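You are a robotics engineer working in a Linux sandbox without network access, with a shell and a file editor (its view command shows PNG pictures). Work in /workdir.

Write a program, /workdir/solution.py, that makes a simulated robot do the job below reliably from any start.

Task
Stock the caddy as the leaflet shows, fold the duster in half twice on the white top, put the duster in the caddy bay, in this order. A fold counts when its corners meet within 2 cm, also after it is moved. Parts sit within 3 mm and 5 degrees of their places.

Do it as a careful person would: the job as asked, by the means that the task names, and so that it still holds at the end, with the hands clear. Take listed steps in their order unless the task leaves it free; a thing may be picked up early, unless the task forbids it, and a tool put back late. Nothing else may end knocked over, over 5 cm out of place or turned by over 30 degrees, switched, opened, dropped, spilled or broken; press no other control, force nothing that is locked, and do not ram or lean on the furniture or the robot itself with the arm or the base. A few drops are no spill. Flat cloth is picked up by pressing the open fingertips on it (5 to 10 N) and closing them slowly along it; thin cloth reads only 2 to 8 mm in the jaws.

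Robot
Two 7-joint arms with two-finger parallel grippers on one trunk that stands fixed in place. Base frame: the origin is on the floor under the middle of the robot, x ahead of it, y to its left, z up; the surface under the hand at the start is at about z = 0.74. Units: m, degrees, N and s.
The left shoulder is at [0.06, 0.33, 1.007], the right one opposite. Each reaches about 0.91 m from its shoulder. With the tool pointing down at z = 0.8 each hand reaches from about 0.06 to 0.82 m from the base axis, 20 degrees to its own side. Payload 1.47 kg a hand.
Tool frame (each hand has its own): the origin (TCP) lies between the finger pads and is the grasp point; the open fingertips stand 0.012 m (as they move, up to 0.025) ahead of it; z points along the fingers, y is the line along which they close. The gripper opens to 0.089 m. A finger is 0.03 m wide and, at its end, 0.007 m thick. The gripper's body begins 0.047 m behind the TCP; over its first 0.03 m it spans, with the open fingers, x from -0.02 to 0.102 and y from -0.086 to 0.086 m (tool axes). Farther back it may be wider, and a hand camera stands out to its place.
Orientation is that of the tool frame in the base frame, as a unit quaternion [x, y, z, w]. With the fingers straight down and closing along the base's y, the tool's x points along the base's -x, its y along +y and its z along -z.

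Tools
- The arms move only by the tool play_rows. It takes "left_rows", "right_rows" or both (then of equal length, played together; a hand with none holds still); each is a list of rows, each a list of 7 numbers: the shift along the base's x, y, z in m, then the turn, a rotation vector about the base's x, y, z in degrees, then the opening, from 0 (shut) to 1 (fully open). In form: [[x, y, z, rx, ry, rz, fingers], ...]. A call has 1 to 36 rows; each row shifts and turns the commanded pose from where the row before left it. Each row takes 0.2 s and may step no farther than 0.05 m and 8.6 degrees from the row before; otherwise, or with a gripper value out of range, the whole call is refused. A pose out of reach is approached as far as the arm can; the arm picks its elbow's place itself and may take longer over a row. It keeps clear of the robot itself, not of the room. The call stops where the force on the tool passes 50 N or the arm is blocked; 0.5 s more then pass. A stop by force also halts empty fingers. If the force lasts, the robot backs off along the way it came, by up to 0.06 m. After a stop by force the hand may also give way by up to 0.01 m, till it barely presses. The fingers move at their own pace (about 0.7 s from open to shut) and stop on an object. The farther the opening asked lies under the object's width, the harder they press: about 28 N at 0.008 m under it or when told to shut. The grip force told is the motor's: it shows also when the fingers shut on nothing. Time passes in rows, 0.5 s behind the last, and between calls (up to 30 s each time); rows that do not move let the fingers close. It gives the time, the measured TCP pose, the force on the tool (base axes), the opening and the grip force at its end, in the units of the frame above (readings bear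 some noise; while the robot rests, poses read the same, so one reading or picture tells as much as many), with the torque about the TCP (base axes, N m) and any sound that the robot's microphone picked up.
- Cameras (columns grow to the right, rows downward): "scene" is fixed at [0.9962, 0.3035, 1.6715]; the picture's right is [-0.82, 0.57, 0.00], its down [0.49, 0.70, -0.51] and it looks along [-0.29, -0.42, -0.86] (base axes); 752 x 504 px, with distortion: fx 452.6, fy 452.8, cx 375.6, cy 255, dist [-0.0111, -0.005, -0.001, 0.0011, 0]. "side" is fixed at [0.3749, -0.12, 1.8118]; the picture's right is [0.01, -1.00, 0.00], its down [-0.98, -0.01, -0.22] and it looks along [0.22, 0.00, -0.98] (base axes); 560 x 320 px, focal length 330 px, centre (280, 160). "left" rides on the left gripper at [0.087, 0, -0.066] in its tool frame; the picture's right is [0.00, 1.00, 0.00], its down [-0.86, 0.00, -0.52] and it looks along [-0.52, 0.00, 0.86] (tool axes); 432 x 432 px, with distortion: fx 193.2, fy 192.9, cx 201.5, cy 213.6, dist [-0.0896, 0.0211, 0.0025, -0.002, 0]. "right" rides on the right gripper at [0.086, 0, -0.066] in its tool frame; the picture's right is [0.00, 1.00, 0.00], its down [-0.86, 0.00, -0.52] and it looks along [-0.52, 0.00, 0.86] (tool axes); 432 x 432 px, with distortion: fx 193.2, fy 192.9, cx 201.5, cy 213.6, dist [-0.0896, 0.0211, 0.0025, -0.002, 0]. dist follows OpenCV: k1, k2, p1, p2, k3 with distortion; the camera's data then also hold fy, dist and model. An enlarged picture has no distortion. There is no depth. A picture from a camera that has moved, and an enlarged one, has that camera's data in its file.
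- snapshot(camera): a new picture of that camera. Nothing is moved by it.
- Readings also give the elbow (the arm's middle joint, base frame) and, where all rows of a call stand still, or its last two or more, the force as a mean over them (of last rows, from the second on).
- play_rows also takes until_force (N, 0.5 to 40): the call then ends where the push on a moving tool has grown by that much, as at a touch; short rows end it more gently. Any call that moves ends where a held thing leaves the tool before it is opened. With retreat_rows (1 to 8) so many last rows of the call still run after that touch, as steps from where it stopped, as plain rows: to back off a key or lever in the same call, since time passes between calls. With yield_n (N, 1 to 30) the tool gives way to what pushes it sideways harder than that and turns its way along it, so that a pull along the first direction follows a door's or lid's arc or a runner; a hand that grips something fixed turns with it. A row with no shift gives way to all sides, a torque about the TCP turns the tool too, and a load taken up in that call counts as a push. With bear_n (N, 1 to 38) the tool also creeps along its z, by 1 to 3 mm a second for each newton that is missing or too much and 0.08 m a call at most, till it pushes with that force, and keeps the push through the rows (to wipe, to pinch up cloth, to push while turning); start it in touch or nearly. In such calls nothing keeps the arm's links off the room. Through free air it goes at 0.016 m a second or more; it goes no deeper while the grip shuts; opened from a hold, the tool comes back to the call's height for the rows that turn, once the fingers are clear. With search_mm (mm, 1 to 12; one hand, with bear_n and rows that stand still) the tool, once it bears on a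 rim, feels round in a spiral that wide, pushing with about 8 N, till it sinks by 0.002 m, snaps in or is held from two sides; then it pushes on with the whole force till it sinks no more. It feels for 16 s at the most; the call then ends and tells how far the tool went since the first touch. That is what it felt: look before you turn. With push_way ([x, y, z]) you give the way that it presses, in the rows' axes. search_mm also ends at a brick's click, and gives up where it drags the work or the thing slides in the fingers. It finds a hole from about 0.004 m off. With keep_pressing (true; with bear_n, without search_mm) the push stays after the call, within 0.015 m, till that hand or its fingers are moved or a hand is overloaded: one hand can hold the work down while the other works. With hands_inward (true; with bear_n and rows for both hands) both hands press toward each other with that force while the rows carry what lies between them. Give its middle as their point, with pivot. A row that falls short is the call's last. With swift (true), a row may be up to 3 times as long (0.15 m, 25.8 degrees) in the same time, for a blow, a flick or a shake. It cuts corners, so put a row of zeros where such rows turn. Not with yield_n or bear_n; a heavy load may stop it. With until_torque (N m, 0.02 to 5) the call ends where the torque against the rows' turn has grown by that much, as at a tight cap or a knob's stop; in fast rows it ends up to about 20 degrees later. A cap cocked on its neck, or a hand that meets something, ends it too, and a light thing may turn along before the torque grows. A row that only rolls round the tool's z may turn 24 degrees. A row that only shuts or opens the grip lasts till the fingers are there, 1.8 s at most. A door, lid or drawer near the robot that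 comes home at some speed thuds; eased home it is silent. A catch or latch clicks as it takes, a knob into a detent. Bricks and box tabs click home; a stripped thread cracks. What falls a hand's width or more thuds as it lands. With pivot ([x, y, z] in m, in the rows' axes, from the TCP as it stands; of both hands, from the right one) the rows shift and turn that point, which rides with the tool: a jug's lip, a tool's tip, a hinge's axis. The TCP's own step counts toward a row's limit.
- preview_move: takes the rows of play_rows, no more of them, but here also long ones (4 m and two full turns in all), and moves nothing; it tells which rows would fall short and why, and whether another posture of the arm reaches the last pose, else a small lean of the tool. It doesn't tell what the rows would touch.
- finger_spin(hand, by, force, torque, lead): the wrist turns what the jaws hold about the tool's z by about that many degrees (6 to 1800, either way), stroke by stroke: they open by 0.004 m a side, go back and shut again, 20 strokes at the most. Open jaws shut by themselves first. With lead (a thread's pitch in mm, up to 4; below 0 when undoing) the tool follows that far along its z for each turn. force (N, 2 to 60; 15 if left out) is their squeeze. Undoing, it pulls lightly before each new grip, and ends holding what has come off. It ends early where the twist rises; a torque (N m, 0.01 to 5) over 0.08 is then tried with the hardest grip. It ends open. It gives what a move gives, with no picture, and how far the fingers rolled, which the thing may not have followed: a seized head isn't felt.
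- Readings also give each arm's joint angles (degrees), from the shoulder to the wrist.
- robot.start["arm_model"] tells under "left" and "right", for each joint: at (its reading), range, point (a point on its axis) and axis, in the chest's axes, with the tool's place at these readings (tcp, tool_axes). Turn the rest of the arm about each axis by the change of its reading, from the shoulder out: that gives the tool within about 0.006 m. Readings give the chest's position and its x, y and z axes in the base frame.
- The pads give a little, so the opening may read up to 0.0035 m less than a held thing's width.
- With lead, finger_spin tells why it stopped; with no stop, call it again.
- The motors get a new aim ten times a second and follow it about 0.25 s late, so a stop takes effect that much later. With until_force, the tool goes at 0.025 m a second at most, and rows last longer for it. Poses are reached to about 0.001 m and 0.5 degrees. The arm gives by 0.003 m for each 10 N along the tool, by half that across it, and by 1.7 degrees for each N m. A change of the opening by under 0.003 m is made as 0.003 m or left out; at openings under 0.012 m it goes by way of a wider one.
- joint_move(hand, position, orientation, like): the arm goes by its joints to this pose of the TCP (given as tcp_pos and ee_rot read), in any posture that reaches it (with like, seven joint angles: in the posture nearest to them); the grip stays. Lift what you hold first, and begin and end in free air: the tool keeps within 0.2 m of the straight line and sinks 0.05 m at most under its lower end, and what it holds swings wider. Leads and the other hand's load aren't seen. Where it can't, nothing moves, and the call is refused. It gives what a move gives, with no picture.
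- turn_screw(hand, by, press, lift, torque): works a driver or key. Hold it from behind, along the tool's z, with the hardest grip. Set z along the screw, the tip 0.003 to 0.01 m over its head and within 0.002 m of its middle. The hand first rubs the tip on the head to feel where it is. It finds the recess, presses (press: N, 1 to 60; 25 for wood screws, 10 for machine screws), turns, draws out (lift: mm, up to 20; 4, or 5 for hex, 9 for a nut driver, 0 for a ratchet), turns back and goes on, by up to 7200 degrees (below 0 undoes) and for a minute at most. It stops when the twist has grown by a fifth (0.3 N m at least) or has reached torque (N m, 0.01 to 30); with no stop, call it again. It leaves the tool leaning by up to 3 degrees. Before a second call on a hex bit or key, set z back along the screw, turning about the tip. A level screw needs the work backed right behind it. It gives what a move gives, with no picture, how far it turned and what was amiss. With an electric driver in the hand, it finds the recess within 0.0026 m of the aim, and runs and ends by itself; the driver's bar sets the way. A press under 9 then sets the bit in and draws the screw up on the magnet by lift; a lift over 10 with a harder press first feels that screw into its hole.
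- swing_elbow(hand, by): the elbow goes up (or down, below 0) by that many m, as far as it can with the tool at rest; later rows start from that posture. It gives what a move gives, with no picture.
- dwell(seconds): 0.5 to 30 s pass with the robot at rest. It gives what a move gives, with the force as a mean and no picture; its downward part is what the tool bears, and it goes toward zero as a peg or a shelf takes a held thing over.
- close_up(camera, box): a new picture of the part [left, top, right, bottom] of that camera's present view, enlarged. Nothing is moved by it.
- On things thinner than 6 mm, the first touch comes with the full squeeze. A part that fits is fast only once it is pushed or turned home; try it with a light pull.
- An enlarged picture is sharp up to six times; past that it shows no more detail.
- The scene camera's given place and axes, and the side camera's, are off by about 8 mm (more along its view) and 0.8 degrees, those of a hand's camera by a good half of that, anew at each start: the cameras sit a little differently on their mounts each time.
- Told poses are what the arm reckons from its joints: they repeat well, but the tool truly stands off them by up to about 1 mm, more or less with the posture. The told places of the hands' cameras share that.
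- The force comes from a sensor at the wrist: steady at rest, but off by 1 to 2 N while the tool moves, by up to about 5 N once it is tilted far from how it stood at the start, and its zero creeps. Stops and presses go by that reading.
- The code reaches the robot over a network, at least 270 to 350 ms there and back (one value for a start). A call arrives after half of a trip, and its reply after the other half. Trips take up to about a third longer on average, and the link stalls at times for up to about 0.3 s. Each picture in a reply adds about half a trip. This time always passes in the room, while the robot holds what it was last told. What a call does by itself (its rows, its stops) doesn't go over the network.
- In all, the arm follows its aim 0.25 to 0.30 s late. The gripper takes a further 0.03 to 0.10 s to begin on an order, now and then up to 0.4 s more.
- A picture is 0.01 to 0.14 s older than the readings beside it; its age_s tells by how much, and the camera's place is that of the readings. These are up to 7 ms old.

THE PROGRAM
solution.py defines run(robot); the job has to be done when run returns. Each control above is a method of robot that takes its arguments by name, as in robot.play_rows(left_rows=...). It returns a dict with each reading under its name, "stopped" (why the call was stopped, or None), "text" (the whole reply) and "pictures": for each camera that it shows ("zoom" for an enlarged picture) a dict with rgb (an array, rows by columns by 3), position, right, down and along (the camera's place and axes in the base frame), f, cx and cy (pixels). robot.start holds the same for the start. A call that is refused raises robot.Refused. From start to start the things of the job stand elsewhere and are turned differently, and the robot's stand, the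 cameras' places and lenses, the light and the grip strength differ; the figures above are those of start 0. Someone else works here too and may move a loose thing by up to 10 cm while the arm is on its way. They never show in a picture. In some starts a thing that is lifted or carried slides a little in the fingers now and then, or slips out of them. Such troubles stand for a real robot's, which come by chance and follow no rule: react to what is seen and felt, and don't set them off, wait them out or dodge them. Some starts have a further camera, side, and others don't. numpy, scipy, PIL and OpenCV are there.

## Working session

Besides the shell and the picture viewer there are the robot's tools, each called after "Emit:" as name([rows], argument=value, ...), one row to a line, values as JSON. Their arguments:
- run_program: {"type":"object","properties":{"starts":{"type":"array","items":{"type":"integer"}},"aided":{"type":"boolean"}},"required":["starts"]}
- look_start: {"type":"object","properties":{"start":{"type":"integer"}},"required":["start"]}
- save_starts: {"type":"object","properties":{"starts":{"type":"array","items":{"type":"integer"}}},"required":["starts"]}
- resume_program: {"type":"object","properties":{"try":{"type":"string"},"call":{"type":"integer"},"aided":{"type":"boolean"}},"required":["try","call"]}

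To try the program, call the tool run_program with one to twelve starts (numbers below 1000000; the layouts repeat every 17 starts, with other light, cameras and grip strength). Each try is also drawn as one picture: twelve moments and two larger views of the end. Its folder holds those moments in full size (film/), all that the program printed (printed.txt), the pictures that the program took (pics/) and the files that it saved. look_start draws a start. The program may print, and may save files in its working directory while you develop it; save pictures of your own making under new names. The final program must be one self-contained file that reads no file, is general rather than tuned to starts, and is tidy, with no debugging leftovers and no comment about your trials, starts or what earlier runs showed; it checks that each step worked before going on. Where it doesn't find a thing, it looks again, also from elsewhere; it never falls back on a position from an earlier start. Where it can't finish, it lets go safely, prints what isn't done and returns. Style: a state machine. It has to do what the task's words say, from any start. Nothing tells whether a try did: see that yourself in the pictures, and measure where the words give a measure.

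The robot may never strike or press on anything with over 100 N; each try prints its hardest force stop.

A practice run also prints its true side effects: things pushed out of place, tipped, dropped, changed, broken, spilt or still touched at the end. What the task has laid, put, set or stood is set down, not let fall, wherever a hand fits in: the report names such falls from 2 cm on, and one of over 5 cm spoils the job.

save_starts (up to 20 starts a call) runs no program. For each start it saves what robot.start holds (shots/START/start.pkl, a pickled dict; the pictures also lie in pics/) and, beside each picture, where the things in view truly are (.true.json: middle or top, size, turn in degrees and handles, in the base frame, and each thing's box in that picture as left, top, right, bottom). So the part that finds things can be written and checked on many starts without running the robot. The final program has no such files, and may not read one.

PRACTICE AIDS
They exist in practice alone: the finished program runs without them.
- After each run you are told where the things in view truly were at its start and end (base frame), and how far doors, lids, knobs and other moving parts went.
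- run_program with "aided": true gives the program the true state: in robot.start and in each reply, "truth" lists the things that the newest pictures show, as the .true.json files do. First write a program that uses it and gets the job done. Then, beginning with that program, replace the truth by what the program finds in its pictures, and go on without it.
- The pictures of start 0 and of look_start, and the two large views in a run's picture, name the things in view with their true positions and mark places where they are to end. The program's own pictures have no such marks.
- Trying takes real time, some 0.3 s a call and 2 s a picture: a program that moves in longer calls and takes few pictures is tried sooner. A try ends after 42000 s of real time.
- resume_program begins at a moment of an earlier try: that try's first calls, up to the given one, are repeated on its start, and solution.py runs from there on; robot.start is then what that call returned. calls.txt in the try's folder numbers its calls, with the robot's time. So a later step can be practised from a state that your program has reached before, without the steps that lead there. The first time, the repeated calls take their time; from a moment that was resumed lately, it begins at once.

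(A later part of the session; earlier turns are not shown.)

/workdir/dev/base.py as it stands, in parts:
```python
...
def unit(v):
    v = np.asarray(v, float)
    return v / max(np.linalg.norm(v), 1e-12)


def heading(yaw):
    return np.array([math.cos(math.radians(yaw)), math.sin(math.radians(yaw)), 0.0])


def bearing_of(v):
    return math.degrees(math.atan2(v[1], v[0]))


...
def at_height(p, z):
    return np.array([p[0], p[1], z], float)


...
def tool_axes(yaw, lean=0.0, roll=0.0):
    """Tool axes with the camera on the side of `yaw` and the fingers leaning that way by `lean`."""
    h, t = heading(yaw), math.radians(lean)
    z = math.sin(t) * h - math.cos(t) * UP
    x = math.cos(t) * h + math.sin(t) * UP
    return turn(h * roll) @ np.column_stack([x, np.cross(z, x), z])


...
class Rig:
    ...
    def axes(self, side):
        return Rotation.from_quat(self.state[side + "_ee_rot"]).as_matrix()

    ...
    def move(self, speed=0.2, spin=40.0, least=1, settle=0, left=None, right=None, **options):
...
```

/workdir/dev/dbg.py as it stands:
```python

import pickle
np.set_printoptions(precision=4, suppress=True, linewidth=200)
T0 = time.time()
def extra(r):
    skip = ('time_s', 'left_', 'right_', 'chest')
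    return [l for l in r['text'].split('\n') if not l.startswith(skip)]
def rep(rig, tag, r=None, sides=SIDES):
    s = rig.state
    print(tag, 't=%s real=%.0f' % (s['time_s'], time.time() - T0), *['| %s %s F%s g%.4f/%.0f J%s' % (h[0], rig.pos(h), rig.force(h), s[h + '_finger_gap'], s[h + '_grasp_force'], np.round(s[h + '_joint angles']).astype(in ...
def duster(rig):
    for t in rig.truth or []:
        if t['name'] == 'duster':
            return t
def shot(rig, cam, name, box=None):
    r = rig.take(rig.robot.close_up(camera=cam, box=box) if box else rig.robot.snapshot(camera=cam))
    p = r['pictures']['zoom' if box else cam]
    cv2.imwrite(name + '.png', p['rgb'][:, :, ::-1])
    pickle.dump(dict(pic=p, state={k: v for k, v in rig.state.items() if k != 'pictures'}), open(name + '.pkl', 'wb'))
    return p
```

```bash
cd /workdir; cat > dev/mont.py <<'E'
import sys,cv2,numpy as np
def mont(ims,cols,h=None,out='/workdir/v/a.png',names=None):
    ims=[cv2.imread(i) if isinstance(i,str) else i for i in ims]
    h=h or max(i.shape[0] for i in ims)
    ims=[cv2.resize(i,(round(i.shape[1]*h/i.shape[0]),h),interpolation=cv2.INTER_AREA if i.shape[0]>h else cv2.INTER_CUBIC) for i in ims]
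    if names:
        for i,n in zip(ims,names): cv2.putText(i,str(n),(4,16),0,0.55,(255,255,0),2)
    rows=[np.hstack(ims[k:k+cols]) for k in range(0,len(ims),cols)]
    w=max(r.shape[1] for r in rows)
    cv2.imwrite(out,np.vstack([np.pad(r,((0,0),(0,w-r.shape[1]),(0,0))) for r in rows]))
if __name__=='__main__':
    d=sys.argv[1]; cols=int(sys.argv[2]); h=int(sys.argv[3])
    import glob,os
    fs=[f for n in sys.argv[4:] for f in sorted(glob.glob(f'{d}/{n}.png'))]
    mont(fs,cols,h,names=[os.path.basename(f)[:-4] for f in fs])
E
head -2 runs/003_start7/printed.txt | cut -c1-330; python3 dev/mont.py runs/003_start7 3 432 r0 c0 cz0 c3 cz3 c4 s1 s2 l1 l2 l3; python3 - <<'E'
import sys; sys.path.insert(0,'/workdir/dev')
from mont import mont
import cv2,numpy as np
d='/workdir/runs/003_start7/'
mont([d+n+'.png' for n in 'r0 c0 cz0 c3 l1 l3'.split()],3,432,'/workdir/v/a.png')
mont([d+n+'.png' for n in 's1 s2'.split()],2,432,'/workdir/v/b.png')
a=cv2.imread('/workdir/v/a.png');b=cv2.imread('/workdir/v/b.png')
cv2.imwrite('/workdir/v/a.png',np.vstack([a[:,:b.shape[1]],b]))
E
```

```text
a t=5.6 real=3 | l [0.5494 0.2492 1.0501] F[ 0.2 -0.1 -0.8] g0.0889/0 J[ 10 -17   1 132  -9  36  16] | r [ 0.5996 -0.3509  1.0003] F[0.3 0.4 0.4] g0.0889/0 J[ 42  -8 -44 129  -9  26   4] None ["left joints allow a turn about the tool's z of: [230.0, -210.0]", "right joints allow a turn about the tool's z of: [170.0, -210.0]"]
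b t=9.6 real=6 | r [ 0.78   -0.3742  0.8691] F[ 0.  -0.2 -0.2] g0.0889/0 J[ 20  42 -28  90  42  26 -31] None ["right joints allow a turn about the tool's z of: [220.0, -200.0]"]
```

View /workdir/v/a.png

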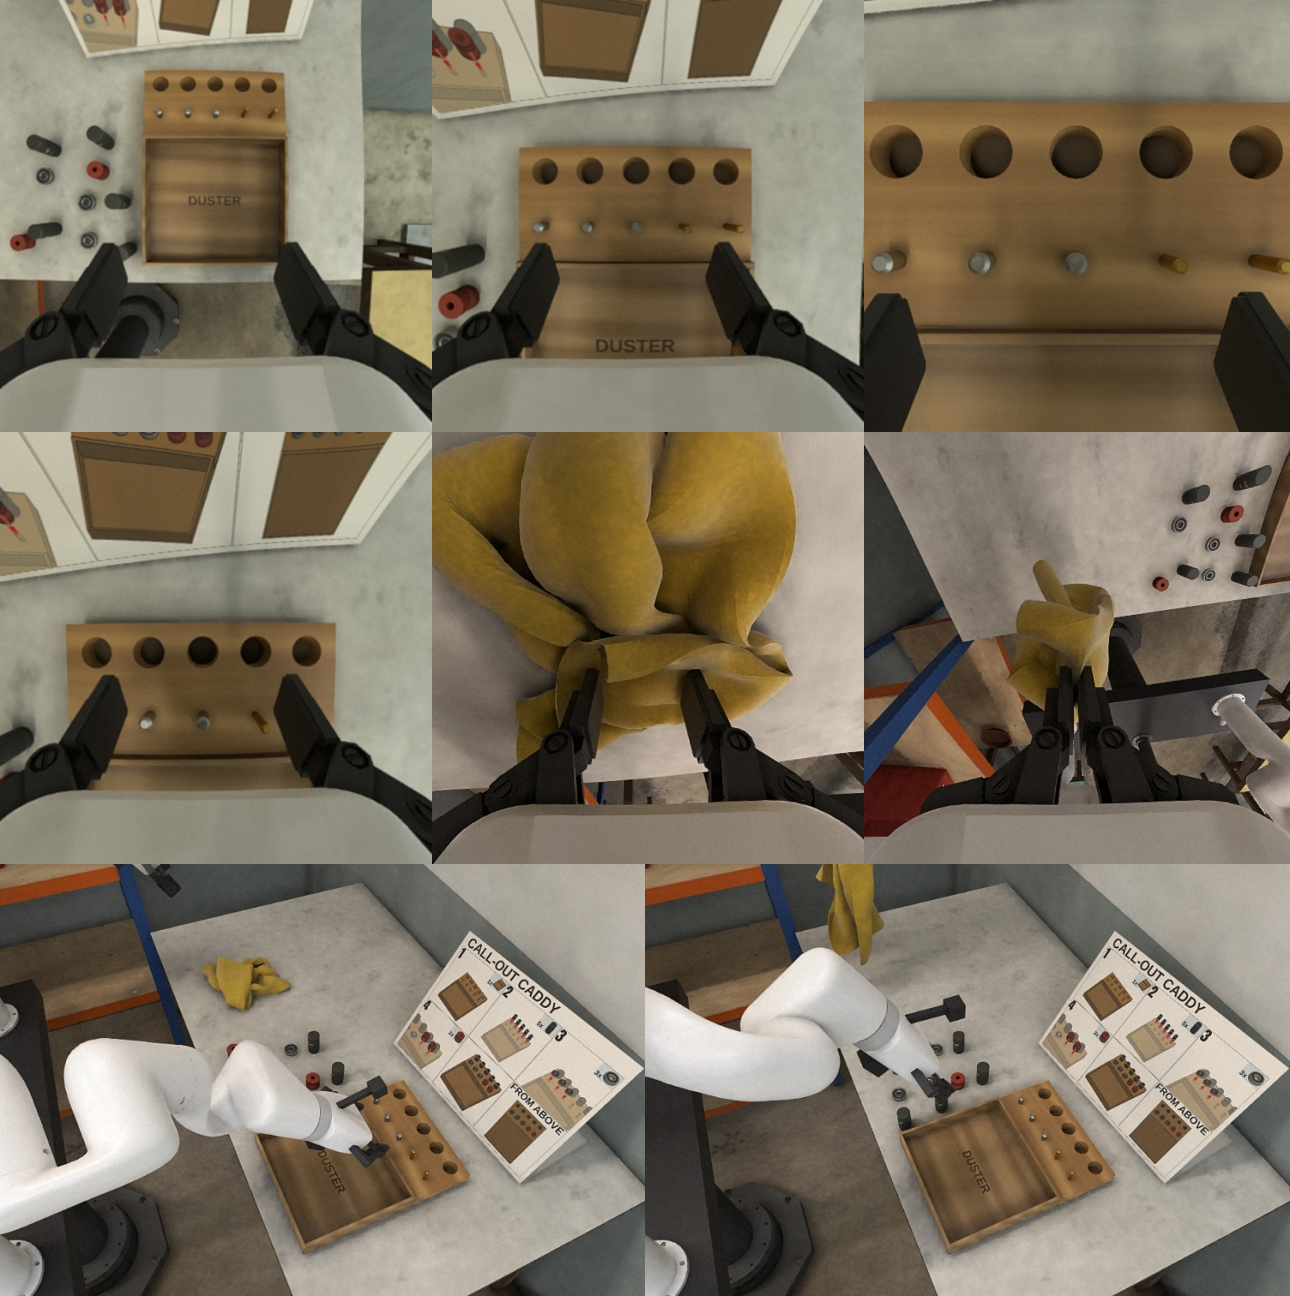

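```bash
cd /workdir/dev && cat > e2.py <<'E'
def run(robot):
    rig = Rig(robot)
    r = rig.move(right=[([0.5,-0.3,1.05], tool_axes(90)), ([0.6,-0.25,0.93], tool_axes(0,0))], left=[([0.45,0.25,1.08], tool_axes(-90)), ([0.55,0.12,0.98], tool_axes(-90,0))])
    r = rig.move(left=[([0.55,0.10,0.97], tool_axes(-90,60)),([0.55,0.03,0.96], tool_axes(-90,90))])
    rep(rig,'a',r)
    shot(rig,'left','l0'); shot(rig,'left','lz0',[60,200,340,432]); shot(rig,'scene','s0')
    r = rig.move(right=[(None, tool_axes(0,0), 0.03)],settle=3)
    shot(rig,'left','lz1',[60,200,340,432])
    r = rig.move(right=[(None, tool_axes(90,0), 0.03)],settle=3); rep(rig,'b',r)
    shot(rig,'left','lz2',[60,200,340,432])
    r = rig.move(right=[(None, tool_axes(90,0), 0.089)],settle=3); rep(rig,'b',r)
    shot(rig,'left','lz3',[60,200,340,432])
    r = rig.move(right=[(None, tool_axes(-90,0), 0.0)],settle=3); rep(rig,'b',r)
    shot(rig,'left','lz4',[60,200,340,432])
E
sed -i 's/\[60,200,340,432\]/[60,100,340,380]/; s/r = rig.move(right=\[(None, tool_axes(-90,0), 0.0)\]/r = rig.move(right=[(None, tool_axes(0,0), 0.0),(None, tool_axes(-90,0), 0.0)]/' e2.py
sed -i 's/\[0.55,0.10,0.97\], tool_axes(-90,60)),(\[0.55,0.03,0.96\], tool_axes(-90,90)/[0.55,0.10,0.97], tool_axes(-90,60)),([0.57,-0.02,0.99], tool_axes(-90,90)/' e2.py
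sed -i 's/\[60,100,340,380\]/[40,0,360,280]/' e2.py
./mk base.py dbg.py e2.py
```

```text
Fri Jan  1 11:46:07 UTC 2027
```

Emit:
run_program(starts=[7])

```text
start 7: the program ran to its end; ended at 26 s after 13 calls; force stops 0; side effects: none; picture: runs/004_start7/film.png
truly, at the start (base frame, m): spare capacitor middle [0.561, -0.218, 0.766], turned -85.0 degrees; spare capacitor middle [0.648, -0.207, 0.766], turned -61.0 degrees; spare capacitor middle [0.597, -0.07, 0.766], turned -101.0 degrees; spare capacitor middle [0.749, -0.069, 0.766], turned -81.0 degrees; spare capacitor middle [0.76, -0.175, 0.766], turned -119.0 degrees; spare bearing middle [0.576, -0.139, 0.745], turned -58.0 degrees; spare bearing middle [0.647, -0.137, 0.745], turned -109.0 degrees; spare bearing middle [0.698, -0.052, 0.745], turned -93.0 degrees; rubber bobbin middle [0.573, -0.012, 0.753], turned -65.0 degrees; rubber bobbin middle [0.705, -0.163, 0.753], turned -113.0 degrees; duster middle [0.671, 0.211, 0.761], its own corners [[0.72, 0.25, 0.741], [0.786, 0.159, 0.742], [0.646, 0.246, 0.792], [0.588, 0.315, 0.744]], 22% lying open; white top top [0.845, -0.065, 0.74], turned -90.0 degrees; caddy bay top [0.649, -0.375, 0.746], turned -90.0 degrees
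truly, at the end (base frame, m): spare capacitor middle [0.561, -0.218, 0.766], turned -85.0 degrees; spare capacitor middle [0.648, -0.207, 0.766], turned -61.0 degrees; spare capacitor middle [0.597, -0.07, 0.766], turned -101.0 degrees; spare capacitor middle [0.749, -0.069, 0.766], turned -81.0 degrees; spare capacitor middle [0.76, -0.175, 0.766], turned -119.0 degrees; spare bearing middle [0.576, -0.139, 0.745], turned -58.0 degrees; spare bearing middle [0.647, -0.137, 0.745], turned -109.0 degrees; spare bearing middle [0.698, -0.052, 0.745], turned -93.0 degrees; rubber bobbin middle [0.573, -0.012, 0.753], turned -65.0 degrees; rubber bobbin middle [0.705, -0.163, 0.753], turned -113.0 degrees; duster middle [0.671, 0.211, 0.761], its own corners [[0.72, 0.25, 0.741], [0.786, 0.159, 0.742], [0.646, 0.246, 0.792], [0.588, 0.315, 0.744]], 22% lying open; white top top [0.845, -0.065, 0.74], turned -90.0 degrees; caddy bay top [0.649, -0.375, 0.746], turned -90.0 degrees; wooden caddy middle [0.71, -0.375, 0.769], turned -90.0 degrees
a t=9.0 real=5 | l [ 0.57   -0.0186  0.9892] F[-0.7  0.7  0.1] g0.0889/0 J[  14   27   -2  110  100   82 -138] | r [ 0.5998 -0.2495  0.9303] F[ 0.   0.  -0.3] g0.0889/0 J[ 56  26 -56 101  24  66  -8] None ["left joints allow a turn about the tool's z of: [30.0, -310.0]"]
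b t=16.6 real=10 | l [ 0.5702 -0.0192  0.9894] F[-0.3  0.5  0.2] g0.0889/0 J[  14   27   -2  110  100   82 -138] | r [ 0.5994 -0.2493  0.9303] F[ 0.  -0.1  0.1] g0.0300/0 J[ 43  20 -40 102  14  63 -91] None ["right joints allow a turn about the tool's z of: [290.0, -90.0]"]
b t=18.8 real=12 | l [ 0.5702 -0.0191  0.9894] F[-0.1  0.6  0.2] g0.0889/0 J[  14   27   -2  110  100   82 -138] | r [ 0.5996 -0.249   0.9303] F[-0.1 -0.1 -0.2] g0.0889/0 J[ 43  20 -39 102  14  63 -91] None ["right joints allow a turn about the tool's z of: [290.0, -90.0]"]
b t=25.6 real=16 | l [ 0.5702 -0.0192  0.9894] F[-0.2  0.6  0.4] g0.0889/0 J[  14   27   -2  110  100   82 -138] | r [ 0.5996 -0.249   0.9303] F[-0.1  0.2  0. ] g0.0000/21 J[ 65  36 -71 100  36  71  74] None ["right joints allow a turn about the tool's z of: [110.0, -270.0]"]
```

```bash
cd /workdir/dev; cat > cam.py <<'E'


class View:
    """A picture with its camera."""

    def __init__(self, picture):
        self.rgb = np.ascontiguousarray(picture["rgb"])
        self.centre = np.array(picture["position"], float)
        u, _, vt = np.linalg.svd(np.column_stack([picture["right"], picture["down"], picture["along"]]))
        self.axes = u @ vt
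        self.K = np.array([[picture["f"], 0, picture["cx"]], [0, picture.get("fy", picture["f"]), picture["cy"]], [0, 0, 1.0]])
        self.dist = np.array(picture.get("dist", np.zeros(5)), float)

    def project(self, points):
        q = (np.asarray(points, float) - self.centre) @ self.axes
        depth = np.maximum(q[..., 2], 1e-4)
        x, y = q[..., 0] / depth, q[..., 1] / depth
        k1, k2, p1, p2, k3 = self.dist
        r2 = np.minimum(x * x + y * y, 4.0)
        s = 1 + r2 * (k1 + r2 * (k2 + r2 * k3))
        u = x * s + 2 * p1 * x * y + p2 * (r2 + 2 * x * x)
        v = y * s + p1 * (r2 + 2 * y * y) + 2 * p2 * x * y
        return np.stack([self.K[0, 0] * u + self.K[0, 2], self.K[1, 1] * v + self.K[1, 2]], -1)

    def rays(self, pixels):
        px = np.asarray(pixels, float)
        stop = (cv2.TERM_CRITERIA_COUNT, 20, 0)
        xy = cv2.undistortPointsIter(px.reshape(-1, 1, 2), self.K, self.dist, None, None, stop).reshape(px.shape)
        return np.concatenate([xy, np.ones(px.shape[:-1] + (1,))], -1) @ self.axes.T

    def on_level(self, pixels, z):
        d = self.rays(pixels)
        return self.centre + d * ((z - self.centre[2]) / d[..., 2])[..., None]

    def sample(self, points, image=None):
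        px = self.project(points).astype(np.float32)
        return cv2.remap(self.rgb if image is None else image, px[..., 0], px[..., 1], cv2.INTER_LINEAR)
E
cat > off.py <<'E'
import sys,pickle,glob,os
exec(open('/workdir/dev/base.py').read()); exec(open('/workdir/dev/cam.py').read())
sys.path.insert(0,'/workdir/dev')
from mont import mont
np.set_printoptions(precision=4, suppress=True, linewidth=200)
def load(f):
    d=pickle.load(open(f,'rb')); v=View(d['pic']); v.state=d['state']; return v
def grid(im,x0,y0,res,step,sx=1,sy=1):
    im=im.copy()
    for k in range(-200,200):
        u=int(round((k*step-x0)*sx/res)); v=int(round((k*step-y0)*sy/res))
        if 0<=u<im.shape[1]:
            im[:,u]=im[:,u]*0.6+np.array([0,255,255])*0.4; cv2.putText(im,'%g'%round(k*step*1000),(u+2,10),0,0.35,(255,0,0),1)
        if 0<=v<im.shape[0]:
            im[v]=im[v]*0.6+np.array([0,255,255])*0.4; cv2.putText(im,'%g'%round(k*step*1000),(2,v-2),0,0.35,(255,0,0),1)
    return im
E
python3 - <<'E'
exec(open('/workdir/dev/off.py').read())
ims=[]
for n in ['lz1','lz2','lz3']:
    v=load(f'/workdir/runs/004_start7/{n}.pkl'); p=np.array(v.state['right_tcp_pos'])
    res=0.0005
    a,b=np.meshgrid(np.arange(-0.12,0.13,res),np.arange(0.24,-0.05,-res))
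    P=p+np.stack([a,0*a,b],-1)
    im=(255*(v.sample(P)/255.)**0.6).astype(np.uint8)
    ims.append(grid(im,-0.12,0.24,res,0.02,1,-1)[:,:,::-1])
mont(ims,3)
E
```

```text
(no output)
```

View /workdir/v/a.png

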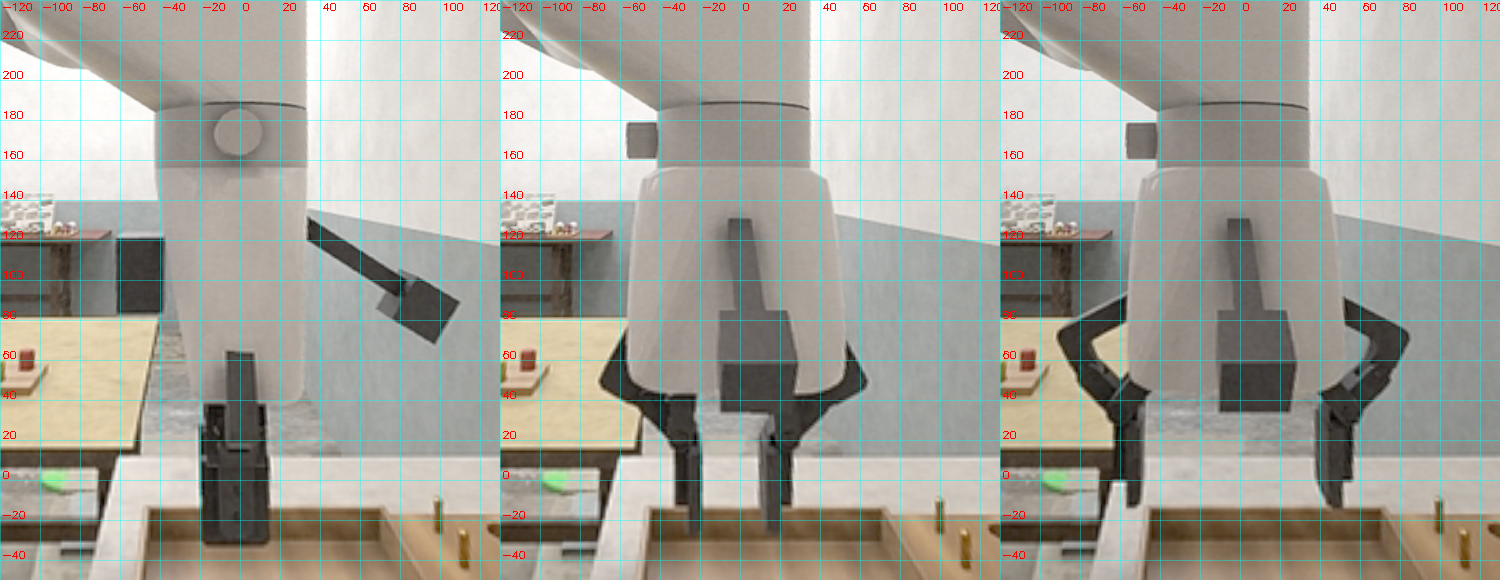

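```bash
cd /workdir/dev; python3 - <<'E'
exec(open('/workdir/dev/off.py').read())
ims=[]
for n in ['cz0','cz1','cz2','cz3','cz4']:
    v=load(f'/workdir/runs/003_start7/{n}.pkl'); print(v.centre,v.axes[:,2],v.K[0,0],v.rgb.shape)
    res=0.0004
    b,a=np.meshgrid(np.arange(-0.24,-0.51,-res),np.arange(0.90,0.75,-res))
    P=np.stack([a,b,0*a+0.768],-1)
    ims.append(grid(v.sample(P),-0.24,0.90,res,0.02,-1,-1)[:,:,::-1])
v=View(dict(__import__('json').load(open('/workdir/runs/002_start7/pics/004_zoom.json')),rgb=cv2.imread('/workdir/runs/002_start7/z_cad.png')[:,:,::-1]))
ims.append(grid(v.sample(P),-0.24,0.90,res,0.02,-1,-1)[:,:,::-1])
mont(ims,2)
E
```

```text
[ 0.8209 -0.3741  0.97  ] [-0.0195  0.0054 -0.9998] 374.7 (432, 432, 3)
[ 0.8206 -0.2987  0.9515] [-0.0165 -0.0021 -0.9999] 374.7 (432, 432, 3)
[ 0.8207 -0.4579  0.9508] [-0.0205  0.0093 -0.9997] 374.7 (432, 432, 3)
[ 0.8712 -0.3742  0.9407] [-0.0232 -0.0043 -0.9997] 374.7 (432, 432, 3)
[ 0.7323 -0.3738  0.9583] [ 0.2457 -0.0028 -0.9693] 374.7 (432, 432, 3)
```

View /workdir/v/a.png

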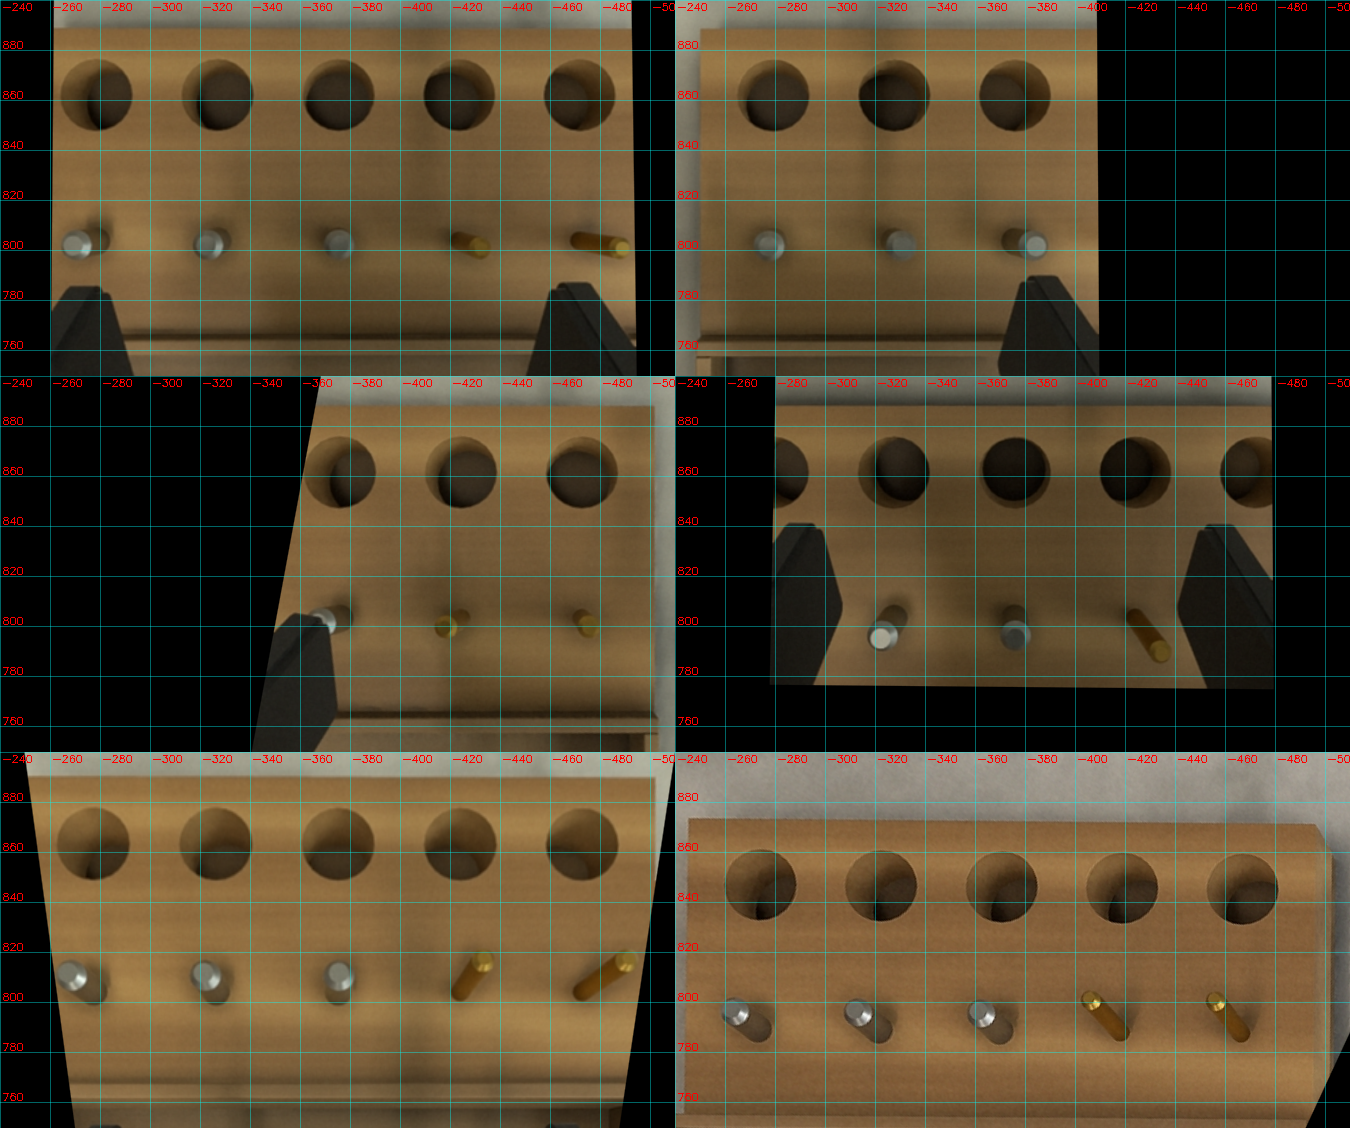

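```bash
cd /workdir/dev && cat > e3.py <<'E'
CAM = np.array([0.0865, 0, -0.066])
def aim(target, dist, yaw, lean):
    R = tool_axes(yaw, lean)
    along = R @ np.array([-0.52, 0, 0.855]); down = R @ np.array([-0.855, 0, -0.52])
    c = np.array(target) - dist * unit(along - 0.25 * down)
    return c - R @ CAM, R
def run(robot):
    rig = Rig(robot)
    things = rig.truth
    pickle.dump(things, open('truth.pkl', 'wb'))
    r = rig.move(right=[([0.48,-0.3,1.05], tool_axes(90)), ([0.51,-0.3,1.03], tool_axes(0,30))], left=[([0.42,0.25,1.1], tool_axes(-90)), ([0.45,0.35,1.1], tool_axes(0,30))], speed=0.24, spin=42)
    shot(rig,'left','ls0')
    for i,p in enumerate([[0.51,-0.3,1.03],[0.5,-0.05,1.0],[0.64,-0.12,1.0]]):
        r = rig.move(right=[(p, tool_axes(0,30))], settle=1); rep(rig,'s',r,['right'])
        shot(rig,'right','sv%d'%i)
    for i,(d,yaw,lean) in enumerate([(0.2,0,30),(0.2,50,30),(0.26,50,55),(0.3,0,55),(0.26,-50,55),(0.2,-50,30),(0.17,0,20)]):
        r = rig.move(right=[aim([0.856,-0.375,0.768],d,yaw,lean)], settle=2); rep(rig,'c',r,['right'])
        shot(rig,'right','cal%d'%i,[70,35,335,300])
    rig.move(right=[([0.7,-0.3,0.88],tool_axes(0,30))])
    for i,t in enumerate(things):
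        if t['name'].split()[-1] in ('capacitor','bearing','bobbin'):
            c = np.array(t['centre']); yaw = bearing_of(c - [0.06,-0.33,0])
            R = tool_axes(yaw,30)
            r = rig.move(right=[(at_height(c,0.95) - 0.02*heading(yaw) - R@CAM, R)], settle=1); rep(rig,'h',r,['right'])
            shot(rig,'right','hv%d'%i,[120,105,284,269])
E
./mk base.py dbg.py e3.py
```

```text
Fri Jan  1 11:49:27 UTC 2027
```

Emit:
run_program(starts=[0,6,20], aided=true)

```text
start 0: the program ran to its end; ended at 60 s after 43 calls; force stops 0; side effects: none; picture: runs/005_start0/film.png
truly, at the start (base frame, m): spare capacitor middle [0.53, -0.204, 0.766], turned -77.0 degrees; spare capacitor middle [0.597, -0.179, 0.766], turned -100.0 degrees; spare capacitor middle [0.543, -0.076, 0.766], turned -68.0 degrees; spare capacitor middle [0.641, 0.015, 0.766], turned -92.0 degrees; spare capacitor middle [0.717, -0.109, 0.766], turned -126.0 degrees; spare bearing middle [0.538, -0.142, 0.745], turned -66.0 degrees; spare bearing middle [0.692, -0.05, 0.745], turned -89.0 degrees; spare bearing middle [0.626, -0.114, 0.745], turned -80.0 degrees; rubber bobbin middle [0.56, -0.011, 0.753], turned -83.0 degrees; rubber bobbin middle [0.682, -0.19, 0.753], turned -89.0 degrees; duster middle [0.671, 0.211, 0.761], its own corners [[0.72, 0.25, 0.741], [0.786, 0.159, 0.742], [0.646, 0.246, 0.792], [0.588, 0.315, 0.744]], 22% lying open; white top top [0.845, -0.065, 0.74], turned -90.0 degrees; caddy bay top [0.649, -0.375, 0.746], turned -90.0 degrees; wooden caddy middle [0.71, -0.375, 0.769], turned -90.0 degrees
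truly, at the end (base frame, m): spare capacitor middle [0.53, -0.204, 0.766], turned -77.0 degrees; spare capacitor middle [0.597, -0.179, 0.766], turned -100.0 degrees; spare capacitor middle [0.543, -0.076, 0.766], turned -68.0 degrees; spare capacitor middle [0.641, 0.015, 0.766], turned -92.0 degrees; spare capacitor middle [0.717, -0.109, 0.766], turned -126.0 degrees; spare bearing middle [0.538, -0.142, 0.745], turned -66.0 degrees; spare bearing middle [0.692, -0.05, 0.745], turned -89.0 degrees; spare bearing middle [0.626, -0.114, 0.745], turned -80.0 degrees; rubber bobbin middle [0.56, -0.011, 0.753], turned -83.0 degrees; rubber bobbin middle [0.682, -0.19, 0.753], turned -89.0 degrees; duster middle [0.671, 0.211, 0.761], its own corners [[0.72, 0.25, 0.741], [0.786, 0.159, 0.742], [0.646, 0.246, 0.792], [0.588, 0.315, 0.744]], 22% lying open; white top top [0.845, -0.065, 0.74], turned -90.0 degrees; caddy bay top [0.649, -0.375, 0.746], turned -90.0 degrees; wooden caddy middle [0.71, -0.375, 0.769], turned -90.0 degrees; caddy leaflet middle [1.027, -0.294, 0.873], turned -81.0 degrees
6  0.5] g0.0887/0 J[-118  -42  111  121  131   30 -102] None ["right joints allow a turn about the tool's z of: [330.0, -120.0]"]
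c t=28.4 real=20 | r [ 0.7558 -0.2562  0.8648] F[-1.3  1.7 -0.9] g0.0887/0 J[-112  -94   92   87   55   44   49] None ["right joints allow a turn about the tool's z of: [130.0, -280.0]"]
c t=30.9 real=22 | r [ 0.8008 -0.3092  0.8637] F[-0.6  0.7  0.3] g0.0887/0 J[-136  -78  101   64   57   60   37] None ["right joints allow a turn about the tool's z of: [140.0, -250.0]"]
c t=34.1 real=24 | r [ 0.7886 -0.3748  0.8465] F[-0.2  0.3  0.9] g0.0887/0 J[-147  -64  118   74   68   56  -35] None ["right joints allow a turn about the tool's z of: [210.0, -160.0]"]
h t=38.7 real=27 | r [ 0.47   -0.2196  0.8487] F[0.1 0.6 1.4] g0.0887/0 J[-58 -26  84 151  88  16 -65] None ["right joints allow a turn about the tool's z of: [240.0, -220.0]"]
h t=40.7 real=29 | r [ 0.5382 -0.1956  0.8498] F[-0.3  0.4  1.2] g0.0887/0 J[-82 -30 104 138  85  21 -63] None ["right joints allow a turn about the tool's z of: [230.0, -170.0]"]
h t=42.8 real=30 | r [ 0.4873 -0.1045  0.8496] F[0.  0.4 1.1] g0.0887/0 J[-67 -26 102 141  84  18 -63] None ["right joints allow a turn about the tool's z of: [230.0, -180.0]"]
h t=45.1 real=32 | r [ 0.5883 -0.0165  0.8492] F[-0.4  0.9  1.2] g0.0887/0 J[-90 -45 117 114  80  32 -52] None ["right joints allow a turn about the tool's z of: [220.0, -170.0]"]
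h t=47.5 real=33 | r [ 0.6583 -0.129   0.8503] F[0.1 1.4 0.7] g0.0887/0 J[-104  -49  115  110   81   36  -51] None ["right joints allow a turn about the tool's z of: [220.0, -170.0]"]
h t=50.1 real=35 | r [ 0.4794 -0.1651  0.8489] F[0.1 1.2 1.1] g0.0887/0 J[-62 -24  93 147  86  16 -65] None ["right joints allow a turn about the tool's z of: [240.0, -150.0]"]
h t=52.6 real=37 | r [ 0.6367 -0.075   0.8497] F[-0.3  0.6  1. ] g0.0887/0 J[-100  -47  117  110   80   34  -52] None ["right joints allow a turn about the tool's z of: [220.0, -170.0]"]
h t=54.9 real=38 | r [ 0.5678 -0.1356  0.8501] F[-1.   1.1  0.7] g0.0887/0 J[-88 -36 110 129  82  26 -58] None ["right joints allow a turn about the tool's z of: [230.0, -170.0]"]
h t=57.0 real=40 | r [ 0.5077 -0.0444  0.8491] F[-0.1  0.8  1.1] g0.0887/0 J[-75 -32 111 131  82  23 -60] None ["right joints allow a turn about the tool's z of: [230.0, -170.0]"]
h t=59.6 real=41 | r [ 0.6223 -0.2039  0.8503] F[-0.3  0.3  1. ] g0.0887/0 J[-101  -42  112  122   82   30  -57] None ["right joints allow a turn about the tool's z of: [230.0, -120.0]"]

start 6: the program ran to its end; ended at 63 s after 43 calls; force stops 0; side effects: none; picture: runs/005_start6/film.png
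truly, at the start (base frame, m): spare capacitor middle [0.542, -0.207, 0.766], turned -85.0 degrees; spare capacitor middle [0.588, -0.213, 0.766], turned -94.0 degrees; spare capacitor middle [0.668, -0.069, 0.766], turned -91.0 degrees; spare capacitor middle [0.686, 0.042, 0.766], turned -109.0 degrees; spare capacitor middle [0.692, -0.143, 0.766], turned -90.0 degrees; spare bearing middle [0.584, -0.136, 0.745], turned -94.0 degrees; spare bearing middle [0.642, -0.127, 0.745], turned -71.0 degrees; spare bearing middle [0.702, -0.014, 0.745], turned -74.0 degrees; rubber bobbin middle [0.587, -0.027, 0.753], turned -70.0 degrees; rubber bobbin middle [0.656, -0.2, 0.753], turned -76.0 degrees; duster middle [0.671, 0.211, 0.761], its own corners [[0.72, 0.25, 0.741], [0.786, 0.159, 0.742], [0.646, 0.246, 0.792], [0.588, 0.315, 0.744]], 22% lying open; white top top [0.845, -0.065, 0.74], turned -90.0 degrees; caddy bay top [0.649, -0.375, 0.746], turned -90.0 degrees
truly, at the end (base frame, m): spare capacitor middle [0.542, -0.207, 0.766], turned -85.0 degrees; spare capacitor middle [0.588, -0.213, 0.766], turned -94.0 degrees; spare capacitor middle [0.668, -0.069, 0.766], turned -91.0 degrees; spare capacitor middle [0.686, 0.042, 0.766], turned -109.0 degrees; spare capacitor middle [0.692, -0.143, 0.766], turned -90.0 degrees; spare bearing middle [0.584, -0.136, 0.745], turned -94.0 degrees; spare bearing middle [0.642, -0.127, 0.745], turned -71.0 degrees; spare bearing middle [0.702, -0.014, 0.745], turned -74.0 degrees; rubber bobbin middle [0.587, -0.027, 0.753], turned -70.0 degrees; rubber bobbin middle [0.656, -0.2, 0.753], turned -76.0 degrees; duster middle [0.671, 0.211, 0.761], its own corners [[0.72, 0.25, 0.741], [0.786, 0.159, 0.742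], [0.646, 0.246, 0.792], [0.588, 0.315, 0.744]], 22% lying open; white top top [0.845, -0.065, 0.74], turned -90.0 degrees; caddy bay top [0.649, -0.375, 0.746], turned -90.0 degrees; wooden caddy middle [0.71, -0.375, 0.769], turned -90.0 degrees; caddy leaflet middle [1.035, -0.322, 0.873], turned -91.0 degrees
17 | r [ 0.676  -0.3748  0.8966] F[-1.7  1.5  0.1] g0.0889/0 J[-59  53  75 126  46 -45 -79] None ["right joints allow a turn about the tool's z of: [310.0, -310.0]"]
c t=29.9 real=20 | r [ 0.7567 -0.2567  0.866 ] F[-0.4  1.   1.6] g0.0889/0 J[ 68  89 -84  88  49  40  52] None ["right joints allow a turn about the tool's z of: [130.0, -280.0]"]
c t=32.5 real=21 | r [ 0.8009 -0.3088  0.862 ] F[0.  0.5 0.7] g0.0889/0 J[ 43  74 -73  66  50  56  38] None ["right joints allow a turn about the tool's z of: [140.0, -250.0]"]
c t=35.7 real=23 | r [ 0.7891 -0.3758  0.8464] F[-0.6  0.6 -0.3] g0.0889/0 J[ 30  61 -56  74  61  53 -33] None ["right joints allow a turn about the tool's z of: [210.0, -190.0]"]
h t=40.4 real=27 | r [ 0.482  -0.2221  0.8493] F[-0.9  0.7 -0.2] g0.0889/0 J[124  10 -98 151  73   3 -58] None ["right joints allow a turn about the tool's z of: [240.0, -170.0]"]
h t=42.4 real=28 | r [ 0.5281 -0.2268  0.8501] F[-1.   0.8 -0.2] g0.0889/0 J[ 88  13 -66 143  70   6 -56] None ["right joints allow a turn about the tool's z of: [230.0, -230.0]"]
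h t=44.8 real=30 | r [ 0.6111 -0.0926  0.8489] F[-1.3  0.8 -0.5] g0.0889/0 J[ 76  34 -52 118  70  22 -50] None ["right joints allow a turn about the tool's z of: [230.0, -220.0]"]
h t=47.1 real=32 | r [0.6329 0.0101 0.8495] F[-1.1  0.9 -0.4] g0.0889/0 J[ 74  44 -49 103  66  27 -44] None ["right joints allow a turn about the tool's z of: [220.0, -220.0]"]
h t=49.9 real=34 | r [ 0.6326 -0.161   0.8502] F[-1.1  1.  -0.3] g0.0889/0 J[ 70  34 -53 119  71  21 -51] None ["right joints allow a turn about the tool's z of: [230.0, -220.0]"]
h t=52.6 real=35 | r [ 0.5258 -0.1582  0.8491] F[-1.2  0.8 -0.4] g0.0889/0 J[ 89  16 -60 140  71   8 -56] None ["right joints allow a turn about the tool's z of: [230.0, -230.0]"]
h t=54.6 real=37 | r [ 0.5833 -0.1468  0.8492] F[-1.2  0.9 -0.4] g0.0889/0 J[ 78  27 -56 128  71  17 -53] None ["right joints allow a turn about the tool's z of: [230.0, -230.0]"]
h t=57.1 real=39 | r [ 0.6463 -0.0404  0.8504] F[-1.2  1.1 -0.4] g0.0889/0 J[ 72  42 -50 106  67  26 -45] None ["right joints allow a turn about the tool's z of: [220.0, -220.0]"]
h t=59.3 real=40 | r [ 0.5332 -0.0578  0.8496] F[-1.2  1.  -0.3] g0.0889/0 J[ 88  24 -54 130  70  14 -54] None ["right joints allow a turn about the tool's z of: [230.0, -230.0]"]
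h t=61.9 real=42 | r [ 0.5959 -0.2143  0.8498] F[-1.1  1.  -0.1] g0.0889/0 J[ 73  27 -57 129  73  17 -55] None ["right joints allow a turn about the tool's z of: [230.0, -230.0]"]

start 20: the program ran to its end; ended at 64 s after 43 calls; force stops 0; side effects: none; picture: runs/005_start20/film.png
truly, at the start (base frame, m): spare capacitor middle [0.548, -0.193, 0.766], turned -87.0 degrees; spare capacitor middle [0.653, -0.166, 0.766], turned -114.0 degrees; spare capacitor middle [0.678, 0.064, 0.766], turned -128.0 degrees; spare capacitor middle [0.766, -0.102, 0.766], turned -54.0 degrees; spare capacitor middle [0.764, -0.191, 0.766], turned -120.0 degrees; spare bearing middle [0.706, -0.071, 0.745], turned -85.0 degrees; spare bearing middle [0.596, -0.124, 0.745], turned -72.0 degrees; spare bearing middle [0.54, -0.128, 0.745], turned -92.0 degrees; rubber bobbin middle [0.624, -0.019, 0.753], turned -110.0 degrees; rubber bobbin middle [0.822, -0.156, 0.753], turned -71.0 degrees; duster middle [0.671, 0.211, 0.761], its own corners [[0.72, 0.25, 0.741], [0.786, 0.159, 0.742], [0.646, 0.246, 0.792], [0.588, 0.315, 0.744]], 22% lying open; white top top [0.845, -0.065, 0.74], turned -90.0 degrees; caddy bay top [0.649, -0.375, 0.746], turned -90.0 degrees; wooden caddy middle [0.71, -0.375, 0.769], turned -90.0 degrees
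truly, at the end (base frame, m): spare capacitor middle [0.548, -0.193, 0.766], turned -87.0 degrees; spare capacitor middle [0.653, -0.166, 0.766], turned -114.0 degrees; spare capacitor middle [0.678, 0.064, 0.766], turned -128.0 degrees; spare capacitor middle [0.766, -0.102, 0.766], turned -54.0 degrees; spare capacitor middle [0.764, -0.191, 0.766], turned -120.0 degrees; spare bearing middle [0.706, -0.071, 0.745], turned -85.0 degrees; spare bearing middle [0.596, -0.124, 0.745], turned -72.0 degrees; spare bearing middle [0.54, -0.128, 0.745], turned -92.0 degrees; rubber bobbin middle [0.624, -0.019, 0.753], turned -110.0 degrees; rubber bobbin middle [0.822, -0.156, 0.753], turned -71.0 degrees; duster middle [0.671, 0.211, 0.761], its own corners [[0.72, 0.25, 0.741], [0.786, 0.159, 0.742], [0.646, 0.246, 0.792], [0.588, 0.315, 0.744]], 22% lying open; white top top [0.845, -0.065, 0.74], turned -90.0 degrees; caddy bay top [0.649, -0.375, 0.746], turned -90.0 degrees; wooden caddy middle [0.71, -0.375, 0.769], turned -90.0 degrees; caddy leaflet middle [1.031, -0.357, 0.873], turned -97.0 degrees
-110.0]"]
c t=25.4 real=16 | r [ 0.6763 -0.3751  0.8968] F[ 0.1 -0.1  0.2] g0.0889/0 J[-61  65  83 123  48 -53 -92] None ["right joints allow a turn about the tool's z of: [310.0, -310.0]"]
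c t=30.4 real=19 | r [ 0.7568 -0.2567  0.8648] F[ 0.  -0.1 -0.1] g0.0889/0 J[ 68  90 -84  88  51  40  50] None ["right joints allow a turn about the tool's z of: [130.0, -280.0]"]
c t=33.1 real=21 | r [ 0.8009 -0.309   0.8626] F[ 0.2 -0.1 -0.2] g0.0889/0 J[ 43  76 -74  64  52  58  39] None ["right joints allow a turn about the tool's z of: [140.0, -250.0]"]
c t=36.3 real=23 | r [ 0.7891 -0.3745  0.8464] F[0.1 0.1 0.3] g0.0889/0 J[ 30  61 -56  74  62  53 -33] None ["right joints allow a turn about the tool's z of: [210.0, -190.0]"]
h t=41.0 real=26 | r [ 0.4879 -0.2101  0.849 ] F[ 0.5 -0.4  0. ] g0.0889/0 J[116  11 -89 149  73   4 -58] None ["right joints allow a turn about the tool's z of: [240.0, -140.0]"]
h t=43.3 real=28 | r [ 0.5938 -0.1822  0.8498] F[0.5 0.2 0. ] g0.0889/0 J[ 80  31 -62 127  77  20 -57] None ["right joints allow a turn about the tool's z of: [230.0, -230.0]"]
h t=46.1 real=30 | r [0.6255 0.0308 0.8493] F[0.  0.1 0.3] g0.0889/0 J[ 78  47 -53 101  70  30 -45] None ["right joints allow a turn about the tool's z of: [220.0, -220.0]"]
h t=48.8 real=31 | r [ 0.7072 -0.122   0.8501] F[0.1 0.1 0.2] g0.0889/0 J[ 63  49 -54  99  71  33 -44] None ["right joints allow a turn about the tool's z of: [220.0, -220.0]"]
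h t=51.0 real=33 | r [ 0.7031 -0.2033  0.8494] F[0.2 0.3 0.2] g0.0889/0 J[ 61  46 -56 105  73  31 -47] None ["right joints allow a turn about the tool's z of: [220.0, -220.0]"]
h t=53.5 real=35 | r [ 0.6487 -0.0928  0.8499] F[0.4 0.2 0.5] g0.0889/0 J[ 73  42 -55 110  72  28 -49] None ["right joints allow a turn about the tool's z of: [220.0, -220.0]"]
h t=56.0 real=37 | r [ 0.5385 -0.1471  0.8496] F[0.3 0.2 0.3] g0.0889/0 J[ 92  23 -64 136  76  14 -58] None ["right joints allow a turn about the tool's z of: [230.0, -230.0]"]
h t=58.0 real=38 | r [ 0.4829 -0.1524  0.8495] F[0.3 0.3 0.2] g0.0889/0 J[109   9 -76 148  69   2 -55] None ["right joints allow a turn about the tool's z of: [240.0, -240.0]"]
h t=60.4 real=40 | r [ 0.5692 -0.0486  0.8487] F[0.3 0.1 0.3] g0.0889/0 J[ 87  34 -56 122  73  21 -52] None ["right joints allow a turn about the tool's z of: [230.0, -230.0]"]
h t=63.5 real=42 | r [ 0.7621 -0.1703  0.8495] F[-0.1  0.   0.4] g0.0889/0 J[ 53  56 -54  88  70  38 -40] None ["right joints allow a turn about the tool's z of: [210.0, -210.0]"]
```

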